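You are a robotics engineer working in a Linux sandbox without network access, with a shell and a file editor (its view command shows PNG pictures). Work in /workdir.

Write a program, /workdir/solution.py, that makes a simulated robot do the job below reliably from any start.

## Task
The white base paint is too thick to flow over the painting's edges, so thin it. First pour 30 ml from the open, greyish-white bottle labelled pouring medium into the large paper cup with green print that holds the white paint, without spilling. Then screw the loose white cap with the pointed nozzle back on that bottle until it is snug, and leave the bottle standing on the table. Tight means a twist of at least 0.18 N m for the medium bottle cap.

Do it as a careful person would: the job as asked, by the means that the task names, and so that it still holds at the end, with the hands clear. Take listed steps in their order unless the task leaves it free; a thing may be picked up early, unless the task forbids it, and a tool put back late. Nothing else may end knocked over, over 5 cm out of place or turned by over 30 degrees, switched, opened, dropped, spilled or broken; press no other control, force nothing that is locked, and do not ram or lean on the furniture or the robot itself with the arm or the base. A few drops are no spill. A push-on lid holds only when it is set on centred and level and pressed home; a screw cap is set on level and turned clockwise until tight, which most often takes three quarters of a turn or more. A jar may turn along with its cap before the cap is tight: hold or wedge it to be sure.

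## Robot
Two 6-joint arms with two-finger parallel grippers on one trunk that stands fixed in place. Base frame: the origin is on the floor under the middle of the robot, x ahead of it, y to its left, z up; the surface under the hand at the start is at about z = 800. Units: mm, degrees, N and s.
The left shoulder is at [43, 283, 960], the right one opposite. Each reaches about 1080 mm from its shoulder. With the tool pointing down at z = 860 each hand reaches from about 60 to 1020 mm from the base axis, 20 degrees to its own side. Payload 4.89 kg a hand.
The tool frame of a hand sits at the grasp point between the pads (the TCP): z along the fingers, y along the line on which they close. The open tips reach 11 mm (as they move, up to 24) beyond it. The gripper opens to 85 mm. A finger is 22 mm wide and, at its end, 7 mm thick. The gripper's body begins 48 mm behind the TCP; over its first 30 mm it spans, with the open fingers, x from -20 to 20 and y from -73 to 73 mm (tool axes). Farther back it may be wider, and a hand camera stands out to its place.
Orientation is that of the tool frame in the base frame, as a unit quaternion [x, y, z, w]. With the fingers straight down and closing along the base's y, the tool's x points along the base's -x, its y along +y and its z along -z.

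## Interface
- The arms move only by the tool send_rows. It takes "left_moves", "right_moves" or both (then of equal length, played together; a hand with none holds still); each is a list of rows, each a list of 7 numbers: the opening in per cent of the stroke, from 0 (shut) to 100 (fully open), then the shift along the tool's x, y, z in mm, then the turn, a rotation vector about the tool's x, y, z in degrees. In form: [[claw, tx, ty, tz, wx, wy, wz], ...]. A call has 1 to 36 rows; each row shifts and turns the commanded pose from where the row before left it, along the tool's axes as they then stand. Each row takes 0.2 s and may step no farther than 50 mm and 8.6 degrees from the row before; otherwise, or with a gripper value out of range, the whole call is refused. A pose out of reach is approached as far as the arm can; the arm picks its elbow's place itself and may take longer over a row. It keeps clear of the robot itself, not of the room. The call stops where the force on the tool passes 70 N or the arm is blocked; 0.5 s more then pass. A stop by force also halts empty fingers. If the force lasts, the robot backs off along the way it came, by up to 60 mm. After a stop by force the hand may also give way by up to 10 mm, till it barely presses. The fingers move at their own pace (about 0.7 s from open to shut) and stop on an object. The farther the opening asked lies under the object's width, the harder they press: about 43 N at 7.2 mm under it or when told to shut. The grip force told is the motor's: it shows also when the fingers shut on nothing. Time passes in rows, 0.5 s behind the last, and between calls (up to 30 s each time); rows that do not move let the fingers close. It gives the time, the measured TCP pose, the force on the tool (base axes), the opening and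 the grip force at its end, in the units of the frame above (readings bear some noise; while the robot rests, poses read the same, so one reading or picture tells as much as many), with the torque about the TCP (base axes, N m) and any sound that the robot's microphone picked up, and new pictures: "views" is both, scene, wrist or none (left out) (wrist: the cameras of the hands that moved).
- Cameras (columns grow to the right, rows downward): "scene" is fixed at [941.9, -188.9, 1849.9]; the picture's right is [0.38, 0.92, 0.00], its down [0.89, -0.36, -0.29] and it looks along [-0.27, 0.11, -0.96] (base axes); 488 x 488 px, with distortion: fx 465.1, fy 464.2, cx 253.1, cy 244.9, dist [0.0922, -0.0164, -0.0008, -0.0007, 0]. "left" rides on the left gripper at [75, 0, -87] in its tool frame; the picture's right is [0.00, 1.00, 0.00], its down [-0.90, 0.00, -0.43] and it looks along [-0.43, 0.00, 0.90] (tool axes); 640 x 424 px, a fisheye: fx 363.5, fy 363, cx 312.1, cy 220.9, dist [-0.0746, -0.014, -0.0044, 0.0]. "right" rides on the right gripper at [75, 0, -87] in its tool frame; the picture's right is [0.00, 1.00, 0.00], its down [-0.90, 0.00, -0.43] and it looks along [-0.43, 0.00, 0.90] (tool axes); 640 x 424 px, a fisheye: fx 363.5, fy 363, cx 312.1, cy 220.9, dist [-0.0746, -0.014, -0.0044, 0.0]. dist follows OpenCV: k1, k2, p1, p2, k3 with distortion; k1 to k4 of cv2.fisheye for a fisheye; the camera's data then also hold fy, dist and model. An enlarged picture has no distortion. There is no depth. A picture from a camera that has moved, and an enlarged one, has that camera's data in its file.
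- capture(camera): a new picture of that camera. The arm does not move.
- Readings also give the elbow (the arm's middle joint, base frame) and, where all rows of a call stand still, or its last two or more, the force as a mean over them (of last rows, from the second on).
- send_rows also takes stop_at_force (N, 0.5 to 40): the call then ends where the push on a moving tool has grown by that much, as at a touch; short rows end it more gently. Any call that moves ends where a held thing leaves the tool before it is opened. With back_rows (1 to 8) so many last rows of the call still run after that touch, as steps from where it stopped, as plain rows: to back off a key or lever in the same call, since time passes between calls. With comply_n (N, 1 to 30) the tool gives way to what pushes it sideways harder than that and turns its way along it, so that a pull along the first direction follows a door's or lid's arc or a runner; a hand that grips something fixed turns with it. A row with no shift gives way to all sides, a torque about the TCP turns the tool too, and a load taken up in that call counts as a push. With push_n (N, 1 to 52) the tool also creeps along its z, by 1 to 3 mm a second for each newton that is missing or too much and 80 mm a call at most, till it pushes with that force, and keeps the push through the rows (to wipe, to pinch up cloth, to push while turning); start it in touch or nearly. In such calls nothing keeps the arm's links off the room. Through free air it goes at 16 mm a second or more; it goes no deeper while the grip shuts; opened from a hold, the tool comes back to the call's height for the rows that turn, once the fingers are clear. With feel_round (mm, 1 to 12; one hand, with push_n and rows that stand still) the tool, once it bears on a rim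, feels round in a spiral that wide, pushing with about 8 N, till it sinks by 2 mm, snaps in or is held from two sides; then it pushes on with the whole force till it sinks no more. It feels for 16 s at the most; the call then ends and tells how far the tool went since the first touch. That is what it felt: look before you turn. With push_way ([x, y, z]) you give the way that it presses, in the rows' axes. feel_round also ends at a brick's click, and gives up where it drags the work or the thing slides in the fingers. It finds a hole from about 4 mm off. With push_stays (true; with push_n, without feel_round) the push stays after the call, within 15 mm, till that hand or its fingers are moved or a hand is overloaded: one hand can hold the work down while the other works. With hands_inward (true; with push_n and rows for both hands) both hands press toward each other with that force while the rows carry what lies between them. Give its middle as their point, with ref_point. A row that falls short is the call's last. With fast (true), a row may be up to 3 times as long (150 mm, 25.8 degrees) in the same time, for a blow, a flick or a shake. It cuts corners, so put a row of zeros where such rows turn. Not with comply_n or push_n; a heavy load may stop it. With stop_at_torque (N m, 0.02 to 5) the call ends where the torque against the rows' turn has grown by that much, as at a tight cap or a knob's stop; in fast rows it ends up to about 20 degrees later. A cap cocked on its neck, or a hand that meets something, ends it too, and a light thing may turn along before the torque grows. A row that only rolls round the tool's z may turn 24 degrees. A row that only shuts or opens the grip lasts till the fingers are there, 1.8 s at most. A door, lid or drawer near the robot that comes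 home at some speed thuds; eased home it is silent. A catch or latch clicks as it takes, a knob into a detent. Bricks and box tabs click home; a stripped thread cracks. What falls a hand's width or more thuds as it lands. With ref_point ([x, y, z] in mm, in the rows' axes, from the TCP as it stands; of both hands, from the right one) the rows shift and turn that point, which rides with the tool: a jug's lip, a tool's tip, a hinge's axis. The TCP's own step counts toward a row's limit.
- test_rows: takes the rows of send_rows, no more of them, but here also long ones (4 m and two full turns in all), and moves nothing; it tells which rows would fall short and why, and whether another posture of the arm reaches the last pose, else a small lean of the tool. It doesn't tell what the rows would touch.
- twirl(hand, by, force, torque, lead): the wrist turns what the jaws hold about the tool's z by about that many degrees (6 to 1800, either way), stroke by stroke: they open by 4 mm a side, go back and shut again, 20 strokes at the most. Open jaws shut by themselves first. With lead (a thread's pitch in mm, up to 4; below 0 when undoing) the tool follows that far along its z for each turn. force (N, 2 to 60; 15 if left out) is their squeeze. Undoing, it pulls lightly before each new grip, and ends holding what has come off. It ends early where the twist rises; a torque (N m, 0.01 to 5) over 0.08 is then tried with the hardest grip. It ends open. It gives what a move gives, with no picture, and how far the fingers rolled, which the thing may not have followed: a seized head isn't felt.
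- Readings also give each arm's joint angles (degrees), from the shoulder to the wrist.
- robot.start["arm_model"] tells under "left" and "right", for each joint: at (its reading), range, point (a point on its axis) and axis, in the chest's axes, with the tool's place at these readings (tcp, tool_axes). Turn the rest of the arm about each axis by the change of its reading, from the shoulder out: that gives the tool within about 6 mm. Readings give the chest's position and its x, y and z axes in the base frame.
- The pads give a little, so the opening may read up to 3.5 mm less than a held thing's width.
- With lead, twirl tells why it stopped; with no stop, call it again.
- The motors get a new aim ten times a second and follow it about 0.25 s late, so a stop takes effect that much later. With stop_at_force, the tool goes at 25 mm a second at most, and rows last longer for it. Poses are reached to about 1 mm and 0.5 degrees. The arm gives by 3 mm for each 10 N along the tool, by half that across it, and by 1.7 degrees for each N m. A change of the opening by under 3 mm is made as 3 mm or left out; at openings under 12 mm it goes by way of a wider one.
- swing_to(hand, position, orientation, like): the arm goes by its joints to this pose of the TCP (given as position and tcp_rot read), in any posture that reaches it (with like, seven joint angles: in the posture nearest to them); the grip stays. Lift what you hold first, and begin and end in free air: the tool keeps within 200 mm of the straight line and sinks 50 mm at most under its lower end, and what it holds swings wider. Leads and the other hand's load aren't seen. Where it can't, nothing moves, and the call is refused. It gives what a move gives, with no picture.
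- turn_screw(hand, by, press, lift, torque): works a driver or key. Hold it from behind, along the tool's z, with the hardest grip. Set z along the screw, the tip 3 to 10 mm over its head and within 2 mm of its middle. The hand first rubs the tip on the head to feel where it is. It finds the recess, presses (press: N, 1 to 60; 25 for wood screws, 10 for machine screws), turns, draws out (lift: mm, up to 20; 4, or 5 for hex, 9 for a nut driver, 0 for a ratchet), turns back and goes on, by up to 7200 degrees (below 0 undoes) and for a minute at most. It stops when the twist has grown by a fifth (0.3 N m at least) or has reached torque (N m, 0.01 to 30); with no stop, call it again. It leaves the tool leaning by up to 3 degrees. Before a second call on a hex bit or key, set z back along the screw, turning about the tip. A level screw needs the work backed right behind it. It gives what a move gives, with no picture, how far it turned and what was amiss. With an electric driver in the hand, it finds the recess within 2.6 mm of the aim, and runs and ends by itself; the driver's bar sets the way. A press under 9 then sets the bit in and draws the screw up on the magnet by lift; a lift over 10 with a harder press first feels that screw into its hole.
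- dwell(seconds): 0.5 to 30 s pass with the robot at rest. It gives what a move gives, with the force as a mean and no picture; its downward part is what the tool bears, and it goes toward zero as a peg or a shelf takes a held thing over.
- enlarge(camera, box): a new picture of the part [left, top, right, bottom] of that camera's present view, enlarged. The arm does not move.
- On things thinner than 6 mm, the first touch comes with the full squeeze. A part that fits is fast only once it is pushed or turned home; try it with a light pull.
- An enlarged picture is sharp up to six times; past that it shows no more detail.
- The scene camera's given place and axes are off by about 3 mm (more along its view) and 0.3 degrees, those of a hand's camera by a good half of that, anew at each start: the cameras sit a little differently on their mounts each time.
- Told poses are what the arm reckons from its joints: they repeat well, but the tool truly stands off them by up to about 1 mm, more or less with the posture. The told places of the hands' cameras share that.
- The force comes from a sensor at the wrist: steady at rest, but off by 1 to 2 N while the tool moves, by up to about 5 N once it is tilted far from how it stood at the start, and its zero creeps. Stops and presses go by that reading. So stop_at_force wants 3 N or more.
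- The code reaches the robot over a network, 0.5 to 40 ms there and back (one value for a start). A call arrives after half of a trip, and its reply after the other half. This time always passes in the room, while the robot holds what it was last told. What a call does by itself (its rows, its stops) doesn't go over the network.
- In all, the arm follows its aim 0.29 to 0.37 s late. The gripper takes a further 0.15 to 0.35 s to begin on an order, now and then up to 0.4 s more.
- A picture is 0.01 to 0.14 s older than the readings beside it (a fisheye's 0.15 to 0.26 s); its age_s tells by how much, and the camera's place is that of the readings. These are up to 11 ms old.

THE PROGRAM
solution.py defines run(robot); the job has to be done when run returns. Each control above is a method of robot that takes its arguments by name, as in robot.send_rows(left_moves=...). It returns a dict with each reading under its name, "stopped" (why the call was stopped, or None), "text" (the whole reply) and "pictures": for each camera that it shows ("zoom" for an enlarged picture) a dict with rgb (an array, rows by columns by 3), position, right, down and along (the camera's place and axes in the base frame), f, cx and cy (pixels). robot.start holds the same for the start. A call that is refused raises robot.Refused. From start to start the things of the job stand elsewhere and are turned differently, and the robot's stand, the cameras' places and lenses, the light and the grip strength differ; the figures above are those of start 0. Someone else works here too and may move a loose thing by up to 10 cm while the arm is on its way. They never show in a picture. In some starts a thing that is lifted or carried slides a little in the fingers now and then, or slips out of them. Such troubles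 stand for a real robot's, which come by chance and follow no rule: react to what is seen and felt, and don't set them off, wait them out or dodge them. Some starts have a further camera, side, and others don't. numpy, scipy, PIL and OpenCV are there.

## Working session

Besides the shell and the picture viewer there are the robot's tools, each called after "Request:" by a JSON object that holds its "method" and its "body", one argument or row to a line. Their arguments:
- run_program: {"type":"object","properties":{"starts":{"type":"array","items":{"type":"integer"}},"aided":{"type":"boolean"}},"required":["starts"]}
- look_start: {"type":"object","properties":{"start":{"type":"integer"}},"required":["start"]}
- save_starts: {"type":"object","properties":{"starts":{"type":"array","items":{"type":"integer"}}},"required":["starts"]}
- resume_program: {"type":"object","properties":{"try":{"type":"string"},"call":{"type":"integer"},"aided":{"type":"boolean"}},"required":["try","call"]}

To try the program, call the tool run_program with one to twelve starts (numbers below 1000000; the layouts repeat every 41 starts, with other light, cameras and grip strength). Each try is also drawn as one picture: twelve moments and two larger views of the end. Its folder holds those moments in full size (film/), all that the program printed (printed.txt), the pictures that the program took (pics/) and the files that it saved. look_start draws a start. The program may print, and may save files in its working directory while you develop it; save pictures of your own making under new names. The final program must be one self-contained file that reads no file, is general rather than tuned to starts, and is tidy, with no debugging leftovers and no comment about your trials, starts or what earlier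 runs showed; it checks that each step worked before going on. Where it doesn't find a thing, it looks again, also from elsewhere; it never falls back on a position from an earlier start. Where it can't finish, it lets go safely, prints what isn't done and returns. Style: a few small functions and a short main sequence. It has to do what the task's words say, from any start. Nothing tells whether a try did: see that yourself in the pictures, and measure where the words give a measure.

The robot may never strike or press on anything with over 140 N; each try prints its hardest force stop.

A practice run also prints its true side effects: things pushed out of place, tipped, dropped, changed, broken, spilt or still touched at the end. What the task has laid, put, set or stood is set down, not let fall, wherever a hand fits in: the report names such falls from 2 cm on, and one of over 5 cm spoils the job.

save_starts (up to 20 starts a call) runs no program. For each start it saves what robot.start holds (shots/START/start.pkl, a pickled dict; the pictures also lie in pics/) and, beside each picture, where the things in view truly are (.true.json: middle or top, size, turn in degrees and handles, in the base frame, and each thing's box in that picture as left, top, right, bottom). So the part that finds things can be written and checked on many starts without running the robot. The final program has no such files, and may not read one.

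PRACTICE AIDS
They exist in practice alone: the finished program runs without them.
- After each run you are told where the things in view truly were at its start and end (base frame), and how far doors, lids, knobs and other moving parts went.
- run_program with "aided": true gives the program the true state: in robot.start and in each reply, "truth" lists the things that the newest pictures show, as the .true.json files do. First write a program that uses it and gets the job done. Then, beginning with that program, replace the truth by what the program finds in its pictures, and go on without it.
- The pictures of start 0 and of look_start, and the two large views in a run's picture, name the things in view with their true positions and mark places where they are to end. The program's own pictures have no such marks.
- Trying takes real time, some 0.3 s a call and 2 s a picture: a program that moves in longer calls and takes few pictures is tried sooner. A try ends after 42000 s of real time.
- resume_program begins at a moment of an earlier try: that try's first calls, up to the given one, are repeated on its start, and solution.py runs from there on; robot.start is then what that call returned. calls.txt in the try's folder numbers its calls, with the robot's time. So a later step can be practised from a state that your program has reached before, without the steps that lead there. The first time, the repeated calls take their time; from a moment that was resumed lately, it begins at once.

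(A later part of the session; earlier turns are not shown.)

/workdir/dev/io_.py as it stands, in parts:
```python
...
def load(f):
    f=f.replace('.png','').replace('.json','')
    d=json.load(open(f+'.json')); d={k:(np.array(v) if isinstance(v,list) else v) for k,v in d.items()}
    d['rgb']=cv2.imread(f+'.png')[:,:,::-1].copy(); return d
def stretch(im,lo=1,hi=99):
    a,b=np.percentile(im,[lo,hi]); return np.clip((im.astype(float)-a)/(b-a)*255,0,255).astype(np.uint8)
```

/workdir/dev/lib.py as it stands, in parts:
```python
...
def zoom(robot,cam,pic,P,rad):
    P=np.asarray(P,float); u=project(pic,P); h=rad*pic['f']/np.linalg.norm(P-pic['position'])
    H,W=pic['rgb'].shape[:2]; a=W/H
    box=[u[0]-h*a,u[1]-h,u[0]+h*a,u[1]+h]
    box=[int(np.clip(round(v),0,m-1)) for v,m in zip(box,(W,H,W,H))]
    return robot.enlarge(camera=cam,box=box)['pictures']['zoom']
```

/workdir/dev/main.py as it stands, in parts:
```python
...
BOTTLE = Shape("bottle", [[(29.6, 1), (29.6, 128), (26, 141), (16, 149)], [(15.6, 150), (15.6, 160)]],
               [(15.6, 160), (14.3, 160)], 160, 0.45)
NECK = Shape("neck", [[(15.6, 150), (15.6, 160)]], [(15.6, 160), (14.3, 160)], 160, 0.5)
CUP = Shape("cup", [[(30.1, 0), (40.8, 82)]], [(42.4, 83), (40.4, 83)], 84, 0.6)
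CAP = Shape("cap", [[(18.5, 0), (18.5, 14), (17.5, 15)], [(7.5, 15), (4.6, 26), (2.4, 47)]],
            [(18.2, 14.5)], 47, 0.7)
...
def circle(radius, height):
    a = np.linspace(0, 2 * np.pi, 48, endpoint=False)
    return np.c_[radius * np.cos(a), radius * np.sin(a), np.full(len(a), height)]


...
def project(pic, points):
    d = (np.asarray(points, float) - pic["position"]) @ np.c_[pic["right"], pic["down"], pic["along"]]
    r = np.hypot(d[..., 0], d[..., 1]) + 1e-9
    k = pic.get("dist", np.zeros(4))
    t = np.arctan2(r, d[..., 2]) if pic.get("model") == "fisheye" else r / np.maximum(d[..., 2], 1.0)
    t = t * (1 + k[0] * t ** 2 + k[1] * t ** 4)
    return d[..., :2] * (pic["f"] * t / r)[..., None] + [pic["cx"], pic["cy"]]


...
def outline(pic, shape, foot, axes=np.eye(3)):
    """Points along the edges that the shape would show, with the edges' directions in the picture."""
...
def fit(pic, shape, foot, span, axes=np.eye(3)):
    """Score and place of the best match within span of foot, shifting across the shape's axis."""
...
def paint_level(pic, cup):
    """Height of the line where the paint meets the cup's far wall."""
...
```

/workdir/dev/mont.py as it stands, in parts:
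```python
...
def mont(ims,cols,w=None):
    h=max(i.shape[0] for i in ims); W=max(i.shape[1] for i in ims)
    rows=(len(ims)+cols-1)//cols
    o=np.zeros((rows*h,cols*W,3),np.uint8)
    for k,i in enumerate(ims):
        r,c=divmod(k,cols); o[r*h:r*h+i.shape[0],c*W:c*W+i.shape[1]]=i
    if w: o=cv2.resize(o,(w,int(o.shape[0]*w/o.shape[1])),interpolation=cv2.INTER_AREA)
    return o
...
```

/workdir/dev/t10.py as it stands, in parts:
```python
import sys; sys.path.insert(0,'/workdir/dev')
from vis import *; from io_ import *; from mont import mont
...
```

Request:
{"method": "run_program", "body": {
  "starts": [1],
  "aided": true
}}

```text
start 1: the program ran to its end; ended at 190 s after 152 calls; force stops 0; side effects: none; picture: runs/009_start1/film.png
truly, at the start (base frame, mm): pouring medium bottle middle [978.0, -129.0, 880.0], turned -25.0 degrees; large white paint cup middle [863.0, -131.0, 842.0], turned 173.0 degrees; pressure knob middle [769.0, -402.0, 968.0], turned to 120.0 degrees (shut 0.0, open 240.0); airbrush middle [560.0, 159.0, 806.0], turned 82.0 degrees; bleed valve middle [769.0, -402.0, 864.0], slid to -0.0 (shut 0.0, open 4.0); air hose middle [541.0, -316.0, 804.0]; turquoise paint bottle cap middle [400.0, -630.0, 944.0], turned -68.0 degrees; compressor switch middle [783.0, -535.0, 893.0], turned to 14.0 degrees (shut 14.0, open -14.0); wet painting middle [768.0, 271.0, 826.0], turned -96.0 degrees; medium bottle cap middle [700.0, 20.0, 823.0], turned -90.0 degrees; air compressor middle [821.0, -480.0, 897.0], turned -90.0 degrees; crumpled paper towel middle [643.0, -171.0, 808.0]; turquoise paint bottle middle [400.0, -630.0, 874.0], turned -68.0 degrees; yellow paint bottle cap middle [290.0, -630.0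, 944.0], turned -89.0 degrees; painting spatula middle [674.0, -75.0, 807.0], turned -9.0 degrees; kitchen scale middle [325.0, -490.0, 809.0], turned -90.0 degrees
truly, at the end (base frame, mm): pouring medium bottle middle [443.0, 204.0, 880.0], turned 32.0 degrees; large white paint cup middle [863.0, -131.0, 842.0], turned 173.0 degrees; medium bottle cap middle [443.0, 204.0, 973.0], turned -51.0 degrees; airbrush middle [560.0, 159.0, 806.0], turned 82.0 degrees; airbrush trigger middle [593.0, 165.0, 807.0], slid to -0.0 (shut 0.0, open 4.0); salmon paint cup middle [597.0, 600.0, 827.0], turned -90.0 degrees; navy paint cup middle [632.0, 513.0, 827.0], turned -90.0 degrees; painting spatula middle [674.0, -75.0, 807.0], turned -9.0 degrees
truly, parts that move: pressure knob turns from 0 (shut) to 240 (open) degrees: 120 at the start, 120 to 120 on the way, 120 at the end; bleed valve slides from 0 (shut) to 4 (open) mm: -0 at the start, -0 to -0 on the way, -0 at the end; compressor switch turns from 14 (shut) to -14 (open) degrees: 14 at the start, 14 to 14 on the way, 14 at the end; first leg lock turns from 0 (shut) to 70 (open) degrees: -0 at the start, -0 to -0 on the way, -0 at the end; first tripod leg slides from 0 (shut) to 180 (open) mm: -0 at the start, -0 to -0 on the way, -0 at the end; airbrush trigger slides from 0 (shut) to 4 (open) mm: -0 at the start, -0 to -0 on the way, -0 at the end
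#6 fit bottle s 0.90 at [ 972.6 -130.1  800. ] moved 0 err [-5.4 -1.1] cam z 2194
#11 fit cup s 1.20 at [ 857.4 -132.1  800. ] moved 3 err [-5.6 -1.1] cam z 2194
#16 fit cap s 1.48 at [693.6  19.5 800. ] moved 1 err [-6.4 -0.5] cam z 2194
#18 fit bottle s 0.65 at [ 973.8 -129.   800. ] moved 2 err [-4.2  0. ] cam z 1097
#22 t18 INHAND bottle [17.4 -0.4 33.7] tilt 0 open 58.0
#29 fit bottle s 0.74 at [440.9 204.  800. ] moved 4 err [-4.1 -2. ] cam z 1098
#33 t42 INHAND bottle [-11.    0.5   0.9] tilt 0 open 58.0
#36 fit cup s 1.00 at [ 864.6 -131.2  800. ] moved 7 err [ 1.6 -0.2] cam z 1136
tilt 62.0 t 60.6 v 0.2
tilt 64.0 t 61.5 v 0.2
tilt 66.0 t 62.4 v 1.0
tilt 66.3 t 63.3 v 0.0
tilt 68.3 t 64.2 v -0.6
tilt 70.3 t 65.0 v 0.0
tilt 72.3 t 65.9 v -0.2
tilt 74.3 t 66.8 v 0.0
tilt 76.3 t 67.7 v -1.4
tilt 78.3 t 68.5 v -0.4
tilt 80.3 t 69.4 v -0.2
tilt 81.0 t 70.3 v 0.0
tilt 81.7 t 71.2 v 0.0
tilt 82.4 t 72.0 v -1.4
tilt 83.1 t 72.9 v -0.8
tilt 83.8 t 73.8 v -0.6
tilt 84.5 t 74.7 v -1.2
tilt 85.2 t 75.6 v -0.8
tilt 85.9 t 76.4 v -1.4
tilt 86.6 t 77.3 v -0.4
tilt 87.3 t 78.2 v -1.0
tilt 88.0 t 79.1 v -2.9
tilt 88.7 t 80.0 v -3.3
tilt 89.4 t 80.8 v 1.4
tilt 89.4 t 81.7 v 4.0
tilt 89.0 t 82.6 v 5.3
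tilt 89.0 t 84.1 v 4.6
tilt 89.3 t 85.0 v 11.1
tilt 89.3 t 85.8 v 10.9
tilt 88.9 t 86.7 v 10.7
tilt 89.2 t 87.6 v 10.9
tilt 89.5 t 88.5 v 11.3
tilt 89.8 t 89.3 v 14.2
tilt 89.8 t 90.2 v 16.6
tilt 89.8 t 91.1 v 17.0
tilt 89.8 t 92.0 v 17.0
tilt 90.1 t 92.8 v 16.8
tilt 90.4 t 93.7 v 18.6
tilt 90.7 t 94.6 v 19.7
tilt 90.7 t 95.5 v 24.8
   rest t 96.8 v 27.3
   rest t 98.3 v 30.2
   rest t 99.9 v 29.1
   rest t 101.5 v 29.3
poured 29.333845408238687
#135 fit cap s 1.49 at [701.3  20.4 800. ] moved 8 err [1.3 0.4] cam z 1017
#138 t132 INHAND cap [0.2 0.7 2.3] tilt 0 open 36.8
#141 t138 INHAND bottle [-10.8   0.    1.2] tilt 0 open 58.0
#143 fit neck s 0.61 at [444.9 204.8 800. ] moved 7 err [1.9 0.8] cam z 1137
#144 fit cap s 0.80 at [ 440.6  199.1 1023.7] moved 2 err [ 1.6 -0.9] cam z 1137
seated at 160.29999999999995
#147 t179 INHAND cap [-0.5  0.5 15.8] tilt 0 open 14.4
#147 twirl STOPPED the grip shut on nothing
['fingers rolled: 300.0', 'strokes: 3', 'stopped: the grip shut on nothing'] 162.79999999999995
END {'pouring medium bottle': ([443.0, 204.0, 880.0], 0, [800.0, 960.0]), 'large white paint cup': ([863.0, -131.0, 842.0], 0, [800.0, 884.0]), 'medium bottle cap': ([443.0, 204.0, 973.0], 0, [949.0, 996.0])}
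```

```bash
cd /workdir; ls runs/009_start1/pics/*.png | xargs -n1 basename | sed 's/_zoom.png//' | tr '\n' ' '; cat > dev/t11.py <<'E'
import sys,glob; sys.path.insert(0,'/workdir/dev')
from main import *; from io_ import *; from mont import mont
d=sys.argv[1]; C=np.array([float(sys.argv[2]),float(sys.argv[3]),800])
fs=[f for f in sorted(glob.glob(d+'/pics/*zoom.png')) if abs(load(f)['position'][2]-1136)<3 and load(f)['position'][0]>600]
ims=[]
for k in map(int,sys.argv[4:]):
    pic=load(fs[k]); v=C-pic['position']; a0=np.arctan2(v[1],v[0])
    PH,Z=np.meshgrid(a0+np.radians(np.arange(-90,90,.5)),np.arange(64,38,-.14)); r=29.5+.13*Z
    uv=project(pic,C+np.stack([r*np.cos(PH),r*np.sin(PH),Z],-1)).astype(np.float32)
    im=stretch(cv2.remap(pic['rgb'],uv[...,0],uv[...,1],cv2.INTER_CUBIC),3,99.5)[:,:,::-1].copy()
    z=paint_level(pic,C); y=int((64-z)/.14); cv2.line(im,(0,y),(25,y),(0,0,255)); cv2.putText(im,'%d %s %.2f'%(k,fs[k][-12:-9],z),(4,14),0,.45,(0,255,255)); ims.append(im)
cv2.imwrite('v/b.png',mont(ims,4)); print(len(fs))
E
python3 dev/t11.py runs/009_start1 864.6 -131.2 1 4 10 22 23 24 25 28 29 30 34 38 40 41 42 45
```

```text
000_left.png 000_right.png 000_scene.png 002 003 004 005 006 007 008 010 011 012 013 014 015 016 017 020 034 044 048 050 052 055 057 059 061 063 065 068 070 072 074 076 078 081 083 085 087 089 091 094 096 098 100 102 104 107 109 111 113 115 117 120 122 124 126 128 130 133 135 137 139 142 144 155 165 166 46
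```

View /workdir/v/b.png

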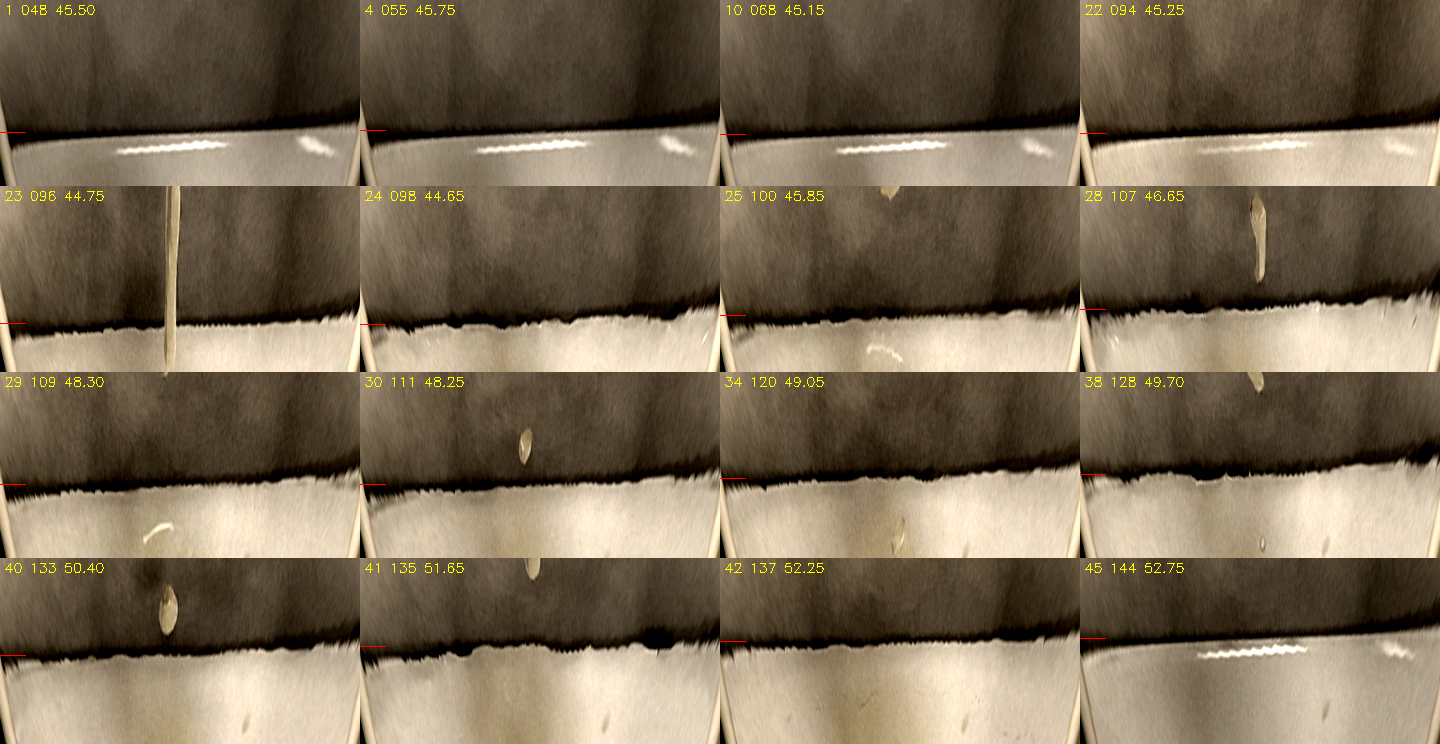

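```bash
cd /workdir; cat > dev/dr.py <<'E'
import cv2,numpy as np
from main import *
def draw(pic, shape, foot, axes=np.eye(3), im=None, col=(0,0,255)):
    if im is None: im = np.clip(pic['rgb'][:, :, ::-1] * (240 / np.percentile(pic['rgb'], 99)), 0, 255).astype(np.uint8).copy()
    for u in project(pic, outline(pic, shape, np.array(foot,float), axes)[0]):
        cv2.circle(im, (int(u[0] * 16), int(u[1] * 16)), 18, col, -1, cv2.LINE_AA, 4)
    return im
E
cat > dev/t12.py <<'E'
import sys,glob; sys.path.insert(0,'/workdir/dev')
from dr import *; from io_ import *; from mont import mont
np.set_printoptions(precision=2,suppress=True,linewidth=160)
d='runs/009_start1/pics/'
for n in '044 048 055 068 094 098 120 137 144'.split():
    p=load(d+n+'_zoom'); print(n,p['position'],p['along'],p['f'],*fit(p,CUP,np.array([864,-131,800.]),5))
p=load(d+'165_zoom'); a=draw(p,NECK,[444.9,204.8,800])
q=load(d+'166_zoom'); b=draw(q,CAP,[440.6,199.1,1023.7])
r=load(d+'020_zoom'); c=draw(r,BOTTLE,[973.8,-129,800])
cv2.imwrite('v/a.png',mont([a[100:560,90:550],b[100:560,90:550],c[100:560,90:550]],3))
E
python3 dev/t12.py
```

```text
044 [ 752.3   50.1 1136.5] [ 0.39 -0.67 -0.64] 1262.1 0.9995030417926345 [ 864.6 -131.2  800. ]
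048 [ 752.4   49.9 1136.3] [ 0.39 -0.67 -0.64] 1605.9 1.1085187398377505 [ 864.6 -131.5  800. ]
055 [ 752.4   49.9 1136.3] [ 0.39 -0.67 -0.64] 1605.9 1.0670901331376197 [ 864.6 -131.6  800. ]
068 [ 752.3   49.9 1136.3] [ 0.39 -0.67 -0.64] 1605.9 1.049346883914867 [ 864.5 -131.6  800. ]
094 [ 752.4   49.9 1136.3] [ 0.39 -0.67 -0.64] 1605.9 0.9945004111613165 [ 864.6 -131.3  800. ]
098 [ 752.4   50.  1136.3] [ 0.39 -0.67 -0.64] 1605.9 0.9757806639936988 [ 864.6 -131.2  800. ]
120 [ 752.4   49.9 1136.3] [ 0.39 -0.67 -0.64] 1605.9 0.9948001469871623 [ 864.6 -131.3  800. ]
137 [ 752.3   49.8 1136.3] [ 0.39 -0.67 -0.64] 1605.9 1.0413509782079473 [ 864.5 -131.6  800. ]
144 [ 752.4   49.9 1136.3] [ 0.39 -0.67 -0.64] 1605.9 1.0498124838322926 [ 864.6 -131.4  800. ]
```

View /workdir/v/a.png

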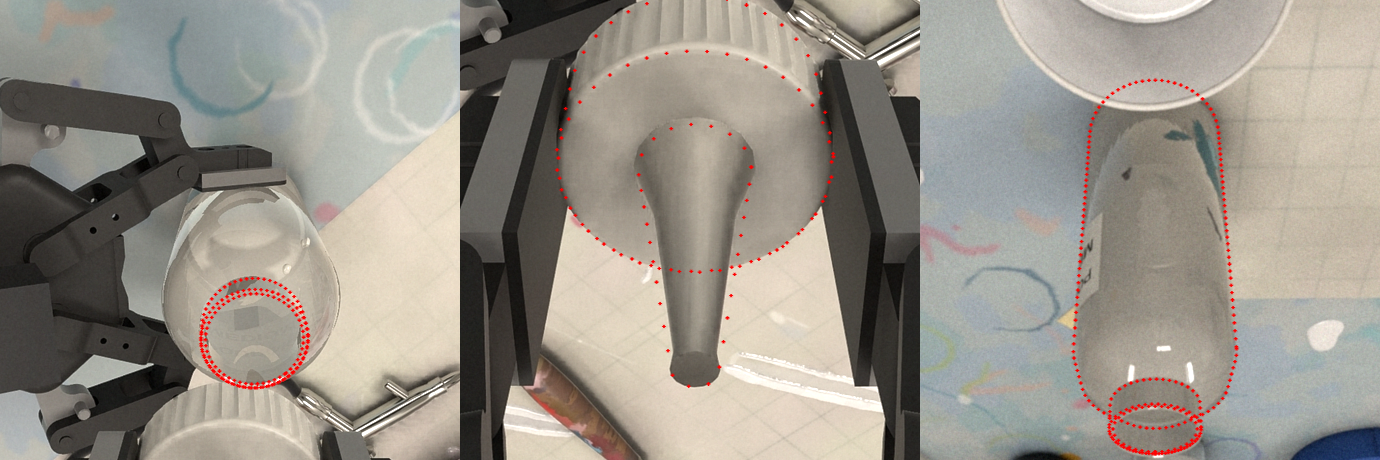

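```bash
cd /workdir; ls; ls dev runs; cat dev/main.py
```

```text
dev
pics
runs
shots
solution.py
start0
v
dev:
dr.py
e1.py
e2.py
hook.py
io_.py
job.py
kin.py
lib.py
main.py
mk.sh
mont.py
mz.py
summ.py
t1.py
t10.py
t11.py
t12.py
t2.py
t3.py
t4.py
t5.py
t6.py
t7.py
t8.py
t9.py
vis.py

runs:
002_start1
005_start0
006_start0
007_start0
008_start0
009_start1
"""Pour 30 ml of pouring medium into the cup of white paint, then screw the cap back on the bottle.

Lengths are in mm, angles in degrees, volumes in ml. A thing's place is the middle of its foot.
"""
from collections import namedtuple

import cv2
import numpy as np
from scipy.spatial.transform import Rotation

TABLE = 800.0
UP = np.array([0.0, 0.0, 1.0])
WORK_AREA = np.array([820.0, 0.0, TABLE])   # middle of the part of the table that is searched
BENCH = np.array([440.0, 200.0, TABLE])     # bare table that both hands reach
DOSE = 30.0
TWIST = 0.3

# Round things: convex parts as (radius, height) profiles, and the rings that show as edges from above.
Shape = namedtuple("Shape", "name solids rings height good")
BOTTLE = Shape("bottle", [[(29.6, 1), (29.6, 128), (26, 141), (16, 149)], [(15.6, 150), (15.6, 160)]],
               [(15.6, 160), (14.3, 160)], 160, 0.45)
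NECK = Shape("neck", [[(15.6, 150), (15.6, 160)]], [(15.6, 160), (14.3, 160)], 160, 0.5)
CUP = Shape("cup", [[(30.1, 0), (40.8, 82)]], [(42.4, 83), (40.4, 83)], 84, 0.6)
CAP = Shape("cap", [[(18.5, 0), (18.5, 14), (17.5, 15)], [(7.5, 15), (4.6, 26), (2.4, 47)]],
            [(18.2, 14.5)], 47, 0.7)
CUP_FLOOR_RADIUS, CUP_TAPER = 29.5, 0.13
SIDE_PITCH, SIDE_HEIGHT = 25.0, 70.0        # the hold on the bottle for pouring and capping
CAP_HOLD = 26.0                             # TCP above the foot of the held cap


class Failed(Exception):
    """A step that could not be done."""


# ---------------------------------------------------------------- geometry

def at(place, height):
    return np.array([place[0], place[1], TABLE + height])


def tool(azimuth, pitch, roll=0.0):
    """Tool axes with the fingers along azimuth, pitched down, and the camera underneath."""
    return Rotation.from_euler("ZYZ", [azimuth, 90 + pitch, roll], degrees=True).as_matrix()


def circle(radius, height):
    a = np.linspace(0, 2 * np.pi, 48, endpoint=False)
    return np.c_[radius * np.cos(a), radius * np.sin(a), np.full(len(a), height)]


def grid(span, step):
    g = np.arange(-span, span + step / 2, step)
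    return np.stack(np.meshgrid(g, g, [0.0]), -1).reshape(-1, 3)


def project(pic, points):
    d = (np.asarray(points, float) - pic["position"]) @ np.c_[pic["right"], pic["down"], pic["along"]]
    r = np.hypot(d[..., 0], d[..., 1]) + 1e-9
    k = pic.get("dist", np.zeros(4))
    t = np.arctan2(r, d[..., 2]) if pic.get("model") == "fisheye" else r / np.maximum(d[..., 2], 1.0)
    t = t * (1 + k[0] * t ** 2 + k[1] * t ** 4)
    return d[..., :2] * (pic["f"] * t / r)[..., None] + [pic["cx"], pic["cy"]]


def pixels_per_mm(pic, point):
    return np.linalg.norm(np.diff(project(pic, [point, point + pic["right"]]), axis=0))


# ---------------------------------------------------------------- vision

def outline(pic, shape, foot, axes=np.eye(3)):
    """Points along the edges that the shape would show, with the edges' directions in the picture."""
    loops = [foot + circle(*ring) @ axes.T for ring in shape.rings]
    for solid in shape.solids:
        cloud = foot + np.vstack([circle(*ring) for ring in solid]) @ axes.T
        loops.append(cloud[cv2.convexHull(project(pic, cloud).astype(np.float32), returnPoints=False)[:, 0]])
    points, angles = [], []
    for loop in loops:
        loop = np.vstack([loop, loop[:1]])
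        sides = np.diff(project(pic, loop), axis=0)
        run = np.r_[0, np.cumsum(np.linalg.norm(sides, axis=1))]
        s = np.arange(0, run[-1], 3 * pixels_per_mm(pic, foot))
        points.append(np.stack([np.interp(s, run, c) for c in loop.T], 1))
        angles.append(np.arctan2(sides[:, 1], sides[:, 0])[np.searchsorted(run, s, "right") - 1])
    return np.vstack(points), np.concatenate(angles)


def edge_field(pic, blur):
    """Edge direction at each pixel as a doubled angle, weighted so that contrast hardly matters."""
    blur = max(0.9, blur)
    image = cv2.GaussianBlur(np.sqrt(pic["rgb"].astype(np.float32) + 4), (0, 0), blur)
    gy, gx = np.gradient(image, axis=(0, 1))
    xx, yy, xy = (gx * gx).sum(2), (gy * gy).sum(2), (gx * gy).sum(2)
    power = cv2.GaussianBlur(xx + yy, (0, 0), 2 * blur) + 4 * np.median(xx + yy) + 1e-9
    return np.dstack([yy - xx, -2 * xy]) / power[..., None]


def best_shift(pic, field, shape, foot, shifts, axes=np.eye(3)):
    points, angles = outline(pic, shape, foot, axes)
    uv = project(pic, points + shifts[:, None]).astype(np.float32)
    seen = cv2.remap(field, uv[..., 0], uv[..., 1], cv2.INTER_LINEAR)
    scores = (seen[..., 0] * np.cos(2 * angles) + seen[..., 1] * np.sin(2 * angles)).mean(1)
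    return scores.max(), foot + shifts[scores.argmax()]


def fit(pic, shape, foot, span, axes=np.eye(3)):
    """Score and place of the best match within span of foot, shifting across the shape's axis."""
    for step in (1.5, 0.5, 0.1):
        field = edge_field(pic, max(0.4, 0.55 * step) * pixels_per_mm(pic, foot))
        score, foot = best_shift(pic, field, shape, foot, grid(span, step) @ axes.T, axes)
        span = 2 * step
    return score, foot


def candidates(pic, shape, middle, span):
    """Likely places within span of middle, as (score, place)."""
    field = edge_field(pic, 1.2 * pixels_per_mm(pic, middle))
    tiles = middle + grid(60 * np.ceil(span / 30 - 1) / 2, 60)
    return [best_shift(pic, field, shape, foot, grid(30, 2.5)) for foot in tiles]


def paint_level(pic, cup):
    """Height of the line where the paint meets the cup's far wall."""
    away = cup - pic["position"]
    heights = np.arange(30, 76, 0.05)
    angle, height = np.meshgrid(np.arctan2(away[1], away[0]) + np.radians(np.arange(-55, 56)), heights)
    radius = CUP_FLOOR_RADIUS + CUP_TAPER * height
    uv = project(pic, cup + np.dstack([radius * np.cos(angle), radius * np.sin(angle), height]))
    wall = cv2.remap(pic["rgb"].astype(np.float32).mean(2), uv.astype(np.float32), None, cv2.INTER_LINEAR)
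    darkening = -np.gradient(cv2.GaussianBlur(np.log(wall + 5), (0, 0), 1.5, sigmaY=5), axis=0)
    return heights[np.median(darkening, axis=1).argmax()]


def cup_volume(level):
    radius = CUP_FLOOR_RADIUS + CUP_TAPER * level
    return np.pi * (radius ** 3 - CUP_FLOOR_RADIUS ** 3) / (3000 * CUP_TAPER)


# ---------------------------------------------------------------- cameras and hands

class Camera:
    def __init__(self, robot, name):
        self.robot, self.name = robot, name
        self.lens = robot.start["pictures"][name]

    def view(self):
        return self.lens

    def enlarge(self, point, radius):
        view = self.view()
        size = np.array(view["rgb"].shape[1::-1]) - 1
        half = min(radius * pixels_per_mm(view, point), size.min() / 2)
        middle = np.clip(project(view, point), half, size - half)
        box = [int(v) for v in np.r_[middle - half, middle + half]]
        return self.robot.enlarge(camera=self.name, box=box)["pictures"]["zoom"]

    def confirm(self, shape, foot, span=9):
        """The exact place of the shape if it stands near foot, else None."""
        pic = self.enlarge(foot + UP * shape.height / 2, 35 + 0.35 * shape.height + span)
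        score, foot = fit(pic, shape, foot, span)
        return foot if score > shape.good else None

    def search(self, shape, middle, span):
        """The place of the shape within span of middle, or None."""
        n = int(np.ceil(span / 180))
        found = []
        for tile in middle + grid(span - span / n, 2 * span / n):
            found += candidates(self.enlarge(tile + UP * shape.height / 2, 1.2 * span / n + 60), shape, tile, span / n)
        tried = []
        for _, foot in sorted(found, key=lambda f: -f[0]):
            if len(tried) < 4 and all(np.linalg.norm(foot - t) > 15 for t in tried):
                tried.append(foot)
                foot = self.confirm(shape, foot)
                if foot is not None:
                    return foot
        return None


class Hand(Camera):
    def __init__(self, robot, name):
        super().__init__(robot, name)
        self.note(robot.start)
        self.aim = self.pose()
        self.claw = 100 * self.read("opening") / 85
        p, axes = self.pose()
        self.mount = {k: axes.T @ self.lens[k] for k in ("right", "down", "along")}
        self.mount_place = axes.T @ (self.lens["position"] - p)

    def note(self, reply):
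        self.reply = reply
        return reply

    def read(self, key):
        return np.array(self.reply[f"{self.name}_{key}"])

    def pose(self):
        return self.read("position"), Rotation.from_quat(self.read("tcp_rot")).as_matrix()

    def view(self):
        p, axes = self.pose()
        return {**self.lens, **{k: axes @ v for k, v in self.mount.items()}, "position": p + axes @ self.mount_place}

    def viewpoint(self, point, axes, elevation, distance):
        """The pose with these axes in which the camera looks down on point from that elevation."""
        back = axes[:, 1][[1, 0, 2]] * [-1, 1, 0]
        e = np.radians(elevation)
        return point + distance * (np.cos(e) * back + np.sin(e) * UP) - axes @ self.mount_place, axes

    def rows(self, poses, step, turn):
        (p, axes), rows = self.aim, []
        for goal, goal_axes in poses:
            spin = Rotation.from_matrix(axes.T @ goal_axes).as_rotvec(degrees=True)
            n = int(np.ceil(max(np.linalg.norm(goal - p) / step, np.linalg.norm(spin) / turn, 1)))
            for k in range(n):
                now = axes @ Rotation.from_rotvec(spin * k / n, degrees=True).as_matrix()
                rows.append([float(v) for v in (min(self.claw, 100), *now.T @ (goal - p) / n, *spin / n)])
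            p, axes = goal, goal_axes
        return rows

    def reaches(self, *poses):
        text = self.robot.test_rows(**{self.name + "_moves": self.rows(poses, 150, 30)})["text"]
        return "fall short" not in text

    def send(self, rows, **options):
        reply = self.note(self.robot.send_rows(**{self.name + "_moves": rows}, **options))
        return reply["stopped"] or ("out of reach" in reply["text"] and "out of reach")

    def move(self, *poses, step=30, turn=7, rest=2, **options):
        """Go through the poses; returns why the move was stopped, if it was."""
        rows = self.rows(poses + poses[-1:] * rest, step, turn)
        for i in range(0, len(rows), 36):
            stopped = self.send(rows[i:i + 36], **options)
            if stopped:
                self.aim = self.pose()
                return stopped
        self.aim = poses[-1]
        return None

    def go(self, *poses, **options):
        stopped = self.move(*poses, **options)
        if stopped:
            raise Failed(f"the {self.name} hand was stopped: {stopped}")

    def shifted(self, shift):
        return self.aim[0] + shift, self.aim[1]

    def grip(self, width):
        self.claw = 100 * width / 85
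        self.send(self.rows([self.aim] * 2, 1, 1))
        return self.read("opening")

    def holds(self, width):
        return abs(self.read("opening") - width) < 4 and self.read("finger_force") > 10


# ---------------------------------------------------------------- finding things

REST = {"left": (np.array([430.0, 480, 1180]), tool(0, 90)), "right": (np.array([460.0, -300, 1180]), tool(0, 90))}


def survey(robot, shape):
    for name, lens in sorted(robot.start["pictures"].items(), key=lambda item: item[1]["along"][2]):
        if name not in REST:
            foot = Camera(robot, name).search(shape, WORK_AREA, 330)
            if foot is not None:
                return foot
    raise Failed(f"the {shape.name} was not found")


def home_in(hand, shape, foot, viewpoint):
    """Look at the thing from nearby, following it until it is where it was expected."""
    for _ in range(4):
        hand.go(viewpoint(foot))
        seen = hand.confirm(shape, foot, 15)
        if seen is not None:
            return seen
        foot = hand.search(shape, foot, 120)
        if foot is None:
            break
    raise Failed(f"the {shape.name} was lost")


# ---------------------------------------------------------------- the bottle

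def arm_azimuth(place):
    """Direction in which the right arm points when its hand is over place."""
    d = place[:2] - [60, -420]
    return np.degrees(np.arctan2(d[1], d[0]) - np.arcsin(138 / np.linalg.norm(d)))


def bottle_viewpoint(right, foot):
    return right.viewpoint(at(foot, 100), tool(arm_azimuth(foot) - 10, 60), 43, 290)


def close_on_bottle(right, grasp, axes):
    right.go((grasp - 75 * axes[:, 2], axes))
    right.go((grasp, axes), step=12)
    right.grip(49)
    if not right.holds(58):
        raise Failed("the bottle is not in the fingers")


def set_down(right, height, axes):
    right.go((at(BENCH, height + 120), axes), (at(BENCH, height + 12), axes), step=25)
    if not right.move((at(BENCH, height - 8), axes), step=3, stop_at_force=5):
        raise Failed("the bottle did not meet the table")


def let_go_of_bottle(right):
    right.grip(85)
    right.go(right.shifted(-80 * right.aim[1][:, 2]), step=20)


def fetch_bottle(right, foot):
    """Take the bottle from above, over the cup, and stand it on the bench."""
    foot = home_in(right, BOTTLE, foot, lambda f: bottle_viewpoint(right, f))
    for swing, pitch in ((-18, 50), (-10, 48), (-5, 45), (0, 42), (0, 39)):
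        axes = tool(arm_azimuth(foot) + swing, pitch)
        ahead = axes[:, 2] * [1, 1, 0] / np.cos(np.radians(pitch))
        if right.reaches((at(foot, 117) + 4 * ahead, axes)):
            break
    close_on_bottle(right, at(foot, 117) - 3 * ahead, axes)
    right.go(right.shifted(120 * UP - 30 * ahead), step=15)
    set_down(right, 117, tool(arm_azimuth(BENCH), pitch))
    let_go_of_bottle(right)


def hold_from_side(right):
    foot = home_in(right, BOTTLE, BENCH, lambda f: bottle_viewpoint(right, f))
    axes = tool(arm_azimuth(foot), SIDE_PITCH)
    right.go((at(foot, 150) - 120 * axes[:, 2], axes), rest=0)
    close_on_bottle(right, at(foot, SIDE_HEIGHT), axes)


# ---------------------------------------------------------------- pouring

def pouring_pose(cup, tilt):
    """The right hand's pose with the bottle tipped by tilt and its lip over the cup."""
    pitch = np.interp(tilt, [0, 45], [SIDE_PITCH, 35])
    t, p, s = np.radians([tilt, pitch, SIDE_PITCH])
    roll = np.arccos(np.clip((np.cos(t) - np.sin(s) * np.sin(p)) / (np.cos(s) * np.cos(p)), -1, 1))
    axes = tool(-25, pitch, -np.degrees(roll))
    axis = axes @ tool(0, SIDE_PITCH).T @ UP
    ahead = axis * [1, 1, 0] / np.sin(t)
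    lip = at(cup, CUP.height + np.interp(tilt, [0, 40, 60, 90, 110], [200, 105, 58, 25, 20]))
    lip = lip - ahead * np.interp(tilt, [0, 60], [70, 10])
    mouth = lip - 15.6 * (np.cos(t) * ahead - np.sin(t) * UP)
    return mouth - (BOTTLE.height - SIDE_HEIGHT) * axis, axes


def tip(right, cup, start, end, rest=0):
    tilts = np.linspace(start, end, 2 + int(abs(end - start) / 6))[1:]
    right.go(*[pouring_pose(cup, t) for t in tilts], step=20, turn=8, rest=rest)
    return end


def pour(left, right, cup):
    right.go(right.shifted(120 * UP), step=15)
    cup = home_in(left, CUP, cup, lambda f: left.viewpoint(at(f, 70), tool(-60, 65), 52, 340))
    right.go((at(cup, 195) + [-190, -60, 0], tool(0, SIDE_PITCH)), pouring_pose(cup, 1), step=25)
    tilt = tip(right, cup, 1, 60, rest=2)

    def volume():
        return cup_volume(paint_level(left.enlarge(at(cup, 70), 62), cup))

    before = volume()
    poured = 0
    for portion in range(6):
        log = [(right.reply["t"], poured)]
        goal = poured + max(1.0, DOSE - poured - 7)
        while log[-1][1] < goal:
            (t0, v0), (t1, v1) = log[max(0, len(log) - 3)], log[-1]
            rate = (v1 - v0) / max(t1 - t0, 0.1)
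            if tilt > 115:
                raise Failed("the bottle ran dry")
            step = (2 if tilt < 80 else 0.7) if v1 < 0.8 else 0.3 if rate < 1.5 else -0.4 if rate > 3.5 else 0
            tilt = tip(right, cup, tilt, tilt + step)
            log.append((right.reply["t"], volume() - before))
            print("tilt %.1f t %.1f v %.1f" % (tilt, *log[-1]))
        tip(right, cup, tilt, tilt - 12)
        for _ in range(4):
            poured = volume() - before
            print("   rest t %.1f v %.1f" % (right.reply["t"], poured))
            right.note(right.robot.dwell(seconds=1))
        if poured > DOSE - 1.5:
            break
        tilt = tip(right, cup, tilt - 12, tilt - 0.5)
    tip(right, cup, tilt - 12, 1)
    right.go((at(cup, 195) + [-190, -60, 0], tool(0, SIDE_PITCH)), step=25)
    left.go(left.shifted([-100, 100, 60]), REST["left"])
    set_down(right, SIDE_HEIGHT, tool(arm_azimuth(BENCH), SIDE_PITCH))
    return poured


# ---------------------------------------------------------------- the cap

def take_cap(left, foot):
    axes = tool(-20, 90)
    left.claw = 75
    foot = home_in(left, CAP, foot, lambda f: (at(f, 130), axes))
    left.go((at(foot, 70), axes), rest=0)
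    left.go((at(foot, CAP_HOLD), axes), step=10)
    left.grip(28)
    if not left.holds(37):
        raise Failed("the cap is not in the fingers")
    left.go((at(foot, 250), axes), step=25)


def screw_on(left, right):
    right.grip(72)
    right.grip(49)
    axes = tool(arm_azimuth(BENCH) - 90, 90)
    left.go((at(BENCH, 250), axes))
    neck = left.confirm(NECK, BENCH, 12)
    held = left.pose()[0] - CAP_HOLD * UP
    score, cap = fit(left.enlarge(held + 20 * UP, 35), CAP, held, 6)
    target = neck - (cap - left.pose()[0])
    left.go((at(target, 160 + CAP_HOLD + 4), axes), step=12)
    left.move((at(target, 160 + CAP_HOLD - 16), axes), step=2, stop_at_force=6)
    print("seated at", left.pose()[0][2] - CAP_HOLD - TABLE)
    reply = left.note(left.robot.twirl(hand="left", by=720, force=20, torque=TWIST, lead=3))
    print(reply["text"].split("\n")[-3:], left.pose()[0][2] - CAP_HOLD - TABLE)
    left.aim = left.pose()
    left.grip(70)
    left.go(left.shifted(100 * UP), REST["left"])


def run(robot):
    left, right = Hand(robot, "left"), Hand(robot, "right")
    try:
        left.go(REST["left"])
        bottle, cup, cap = (survey(robot, shape) for shape in (BOTTLE, CUP, CAP))
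        fetch_bottle(right, bottle)
        hold_from_side(right)
        print("poured", pour(left, right, cup))
        take_cap(left, cap)
        screw_on(left, right)
        let_go_of_bottle(right)
        right.go(right.shifted([-40, -40, 150]))
    except Failed as failure:
        print("Not done:", failure)
```

```bash
cd /workdir; cat dev/hook.py; cat dev/mk.sh; cat dev/mz.py; cat dev/io_.py; cat dev/dr.py; cat dev/mont.py
```

```text
# ======== practice-only logging
np.set_printoptions(precision=1, suppress=True, linewidth=170)
_T = {}; _N = {'bottle': 'pouring medium bottle', 'neck': 'pouring medium bottle', 'cup': 'large white paint cup', 'cap': 'medium bottle cap'}
_last = {}; _rel = {}
class _Spy:
    def __init__(s, r): s._r = r; s.start = r.start; s.Refused = r.Refused; s.n = 0; s.eat(r.start, 'start')
    def eat(s, rep, what):
        for t in rep.get('truth', []):
            if t['name'] in _N.values(): _T[t['name']] = t
        if 'left_position' in rep:
            _last.update(rep)
            for h, n, w in (('right', 'bottle', 58), ('left', 'cap', 37)):
                t = [t for t in rep.get('truth', []) if t['name'] == _N[n]]
                if t and rep[h + '_finger_force'] > 10:
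                    R = Rotation.from_quat(rep[h + '_tcp_rot']).as_matrix()
                    rel = R.T @ (np.array(t[0]['centre']) - rep[h + '_position'])
                    if h not in _rel or np.linalg.norm(rel - _rel[h]) > 2:
                        print('#%d t%.0f INHAND' % (s.n, rep['t']), n, rel, 'tilt', t[0].get('tilt'), 'open', rep[h + '_opening']); _rel[h] = rel
                elif rep[h + '_finger_force'] <= 10: _rel.pop(h, None)
        if rep.get('stopped') and 'as much as was asked' not in rep['stopped']: print('#%d' % s.n, what, 'STOPPED', rep['stopped'][:200])
        for l in rep.get('text', '').split('\n'):
            if 'sound' in l or 'heard' in l or 'out of reach' in l: print('#%d' % s.n, what, l[:200])
    def __getattr__(s, k):
        f = getattr(s._r, k)
        def g(**kw):
            rep = f(**kw); s.n += 1; s.eat(rep, k); return rep
        return g
_fit = fit
def fit(pic, shape, foot, span, axes=np.eye(3)):
    score, f = _fit(pic, shape, foot, span, axes); t = _T.get(_N.get(shape.name))
    print('#%d fit %s s %.2f at' % (_S.n, shape.name, score), f, 'moved %.0f' % np.linalg.norm(f - foot), 'err', (f[:2] - t['centre'][:2]) if t else None, 'cam z %.0f' % pic['position'][2])
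    return score, f
_run = run
def run(robot):
    global _S
    _S = _Spy(robot); _run(_S)
    print('END', {k: (v['centre'], v.get('tilt'), v['foot_top_z']) for k, v in _T.items()})
#!/bin/bash
cd /workdir; cat "$@" > solution.py
import sys,cv2,numpy as np
sys.path.insert(0,'/workdir/dev'); from mont import mont
d=sys.argv[1]; cols=int(sys.argv[2]); w=int(sys.argv[3])
import glob
ims=[]
for n in sys.argv[4:]:
    f=glob.glob(f'{d}/pics/{n}*.png')[0] if '/' not in n else n
    i=cv2.imread(f); i=cv2.resize(i,(w,int(i.shape[0]*w/i.shape[1])),interpolation=cv2.INTER_AREA)
    i=np.clip(i*(235/max(60,np.percentile(i,99))),0,255).astype(np.uint8)
    cv2.putText(i,n[-26:],(3,12),0,0.4,(0,255,255),1); ims.append(i)
cv2.imwrite('/workdir/v/a.png',mont(ims,cols))
import json,cv2,numpy as np
def load(f):
    f=f.replace('.png','').replace('.json','')
    d=json.load(open(f+'.json')); d={k:(np.array(v) if isinstance(v,list) else v) for k,v in d.items()}
    d['rgb']=cv2.imread(f+'.png')[:,:,::-1].copy(); return d
def stretch(im,lo=1,hi=99):
    a,b=np.percentile(im,[lo,hi]); return np.clip((im.astype(float)-a)/(b-a)*255,0,255).astype(np.uint8)
import cv2,numpy as np
from main import *
def draw(pic, shape, foot, axes=np.eye(3), im=None, col=(0,0,255)):
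    if im is None: im = np.clip(pic['rgb'][:, :, ::-1] * (240 / np.percentile(pic['rgb'], 99)), 0, 255).astype(np.uint8).copy()
    for u in project(pic, outline(pic, shape, np.array(foot,float), axes)[0]):
        cv2.circle(im, (int(u[0] * 16), int(u[1] * 16)), 18, col, -1, cv2.LINE_AA, 4)
    return im
import cv2,numpy as np,sys,os
def mont(ims,cols,w=None):
    h=max(i.shape[0] for i in ims); W=max(i.shape[1] for i in ims)
    rows=(len(ims)+cols-1)//cols
    o=np.zeros((rows*h,cols*W,3),np.uint8)
    for k,i in enumerate(ims):
        r,c=divmod(k,cols); o[r*h:r*h+i.shape[0],c*W:c*W+i.shape[1]]=i
    if w: o=cv2.resize(o,(w,int(o.shape[0]*w/o.shape[1])),interpolation=cv2.INTER_AREA)
    return o
if __name__=='__main__':
    out=sys.argv[1]; cols=int(sys.argv[2])
    ims=[]
    for f in sys.argv[3:]:
        i=cv2.imread(f); cv2.putText(i,f[-32:],(3,12),0,0.4,(0,255,255),1); ims.append(i)
    cv2.imwrite(out,mont(ims,cols))
```

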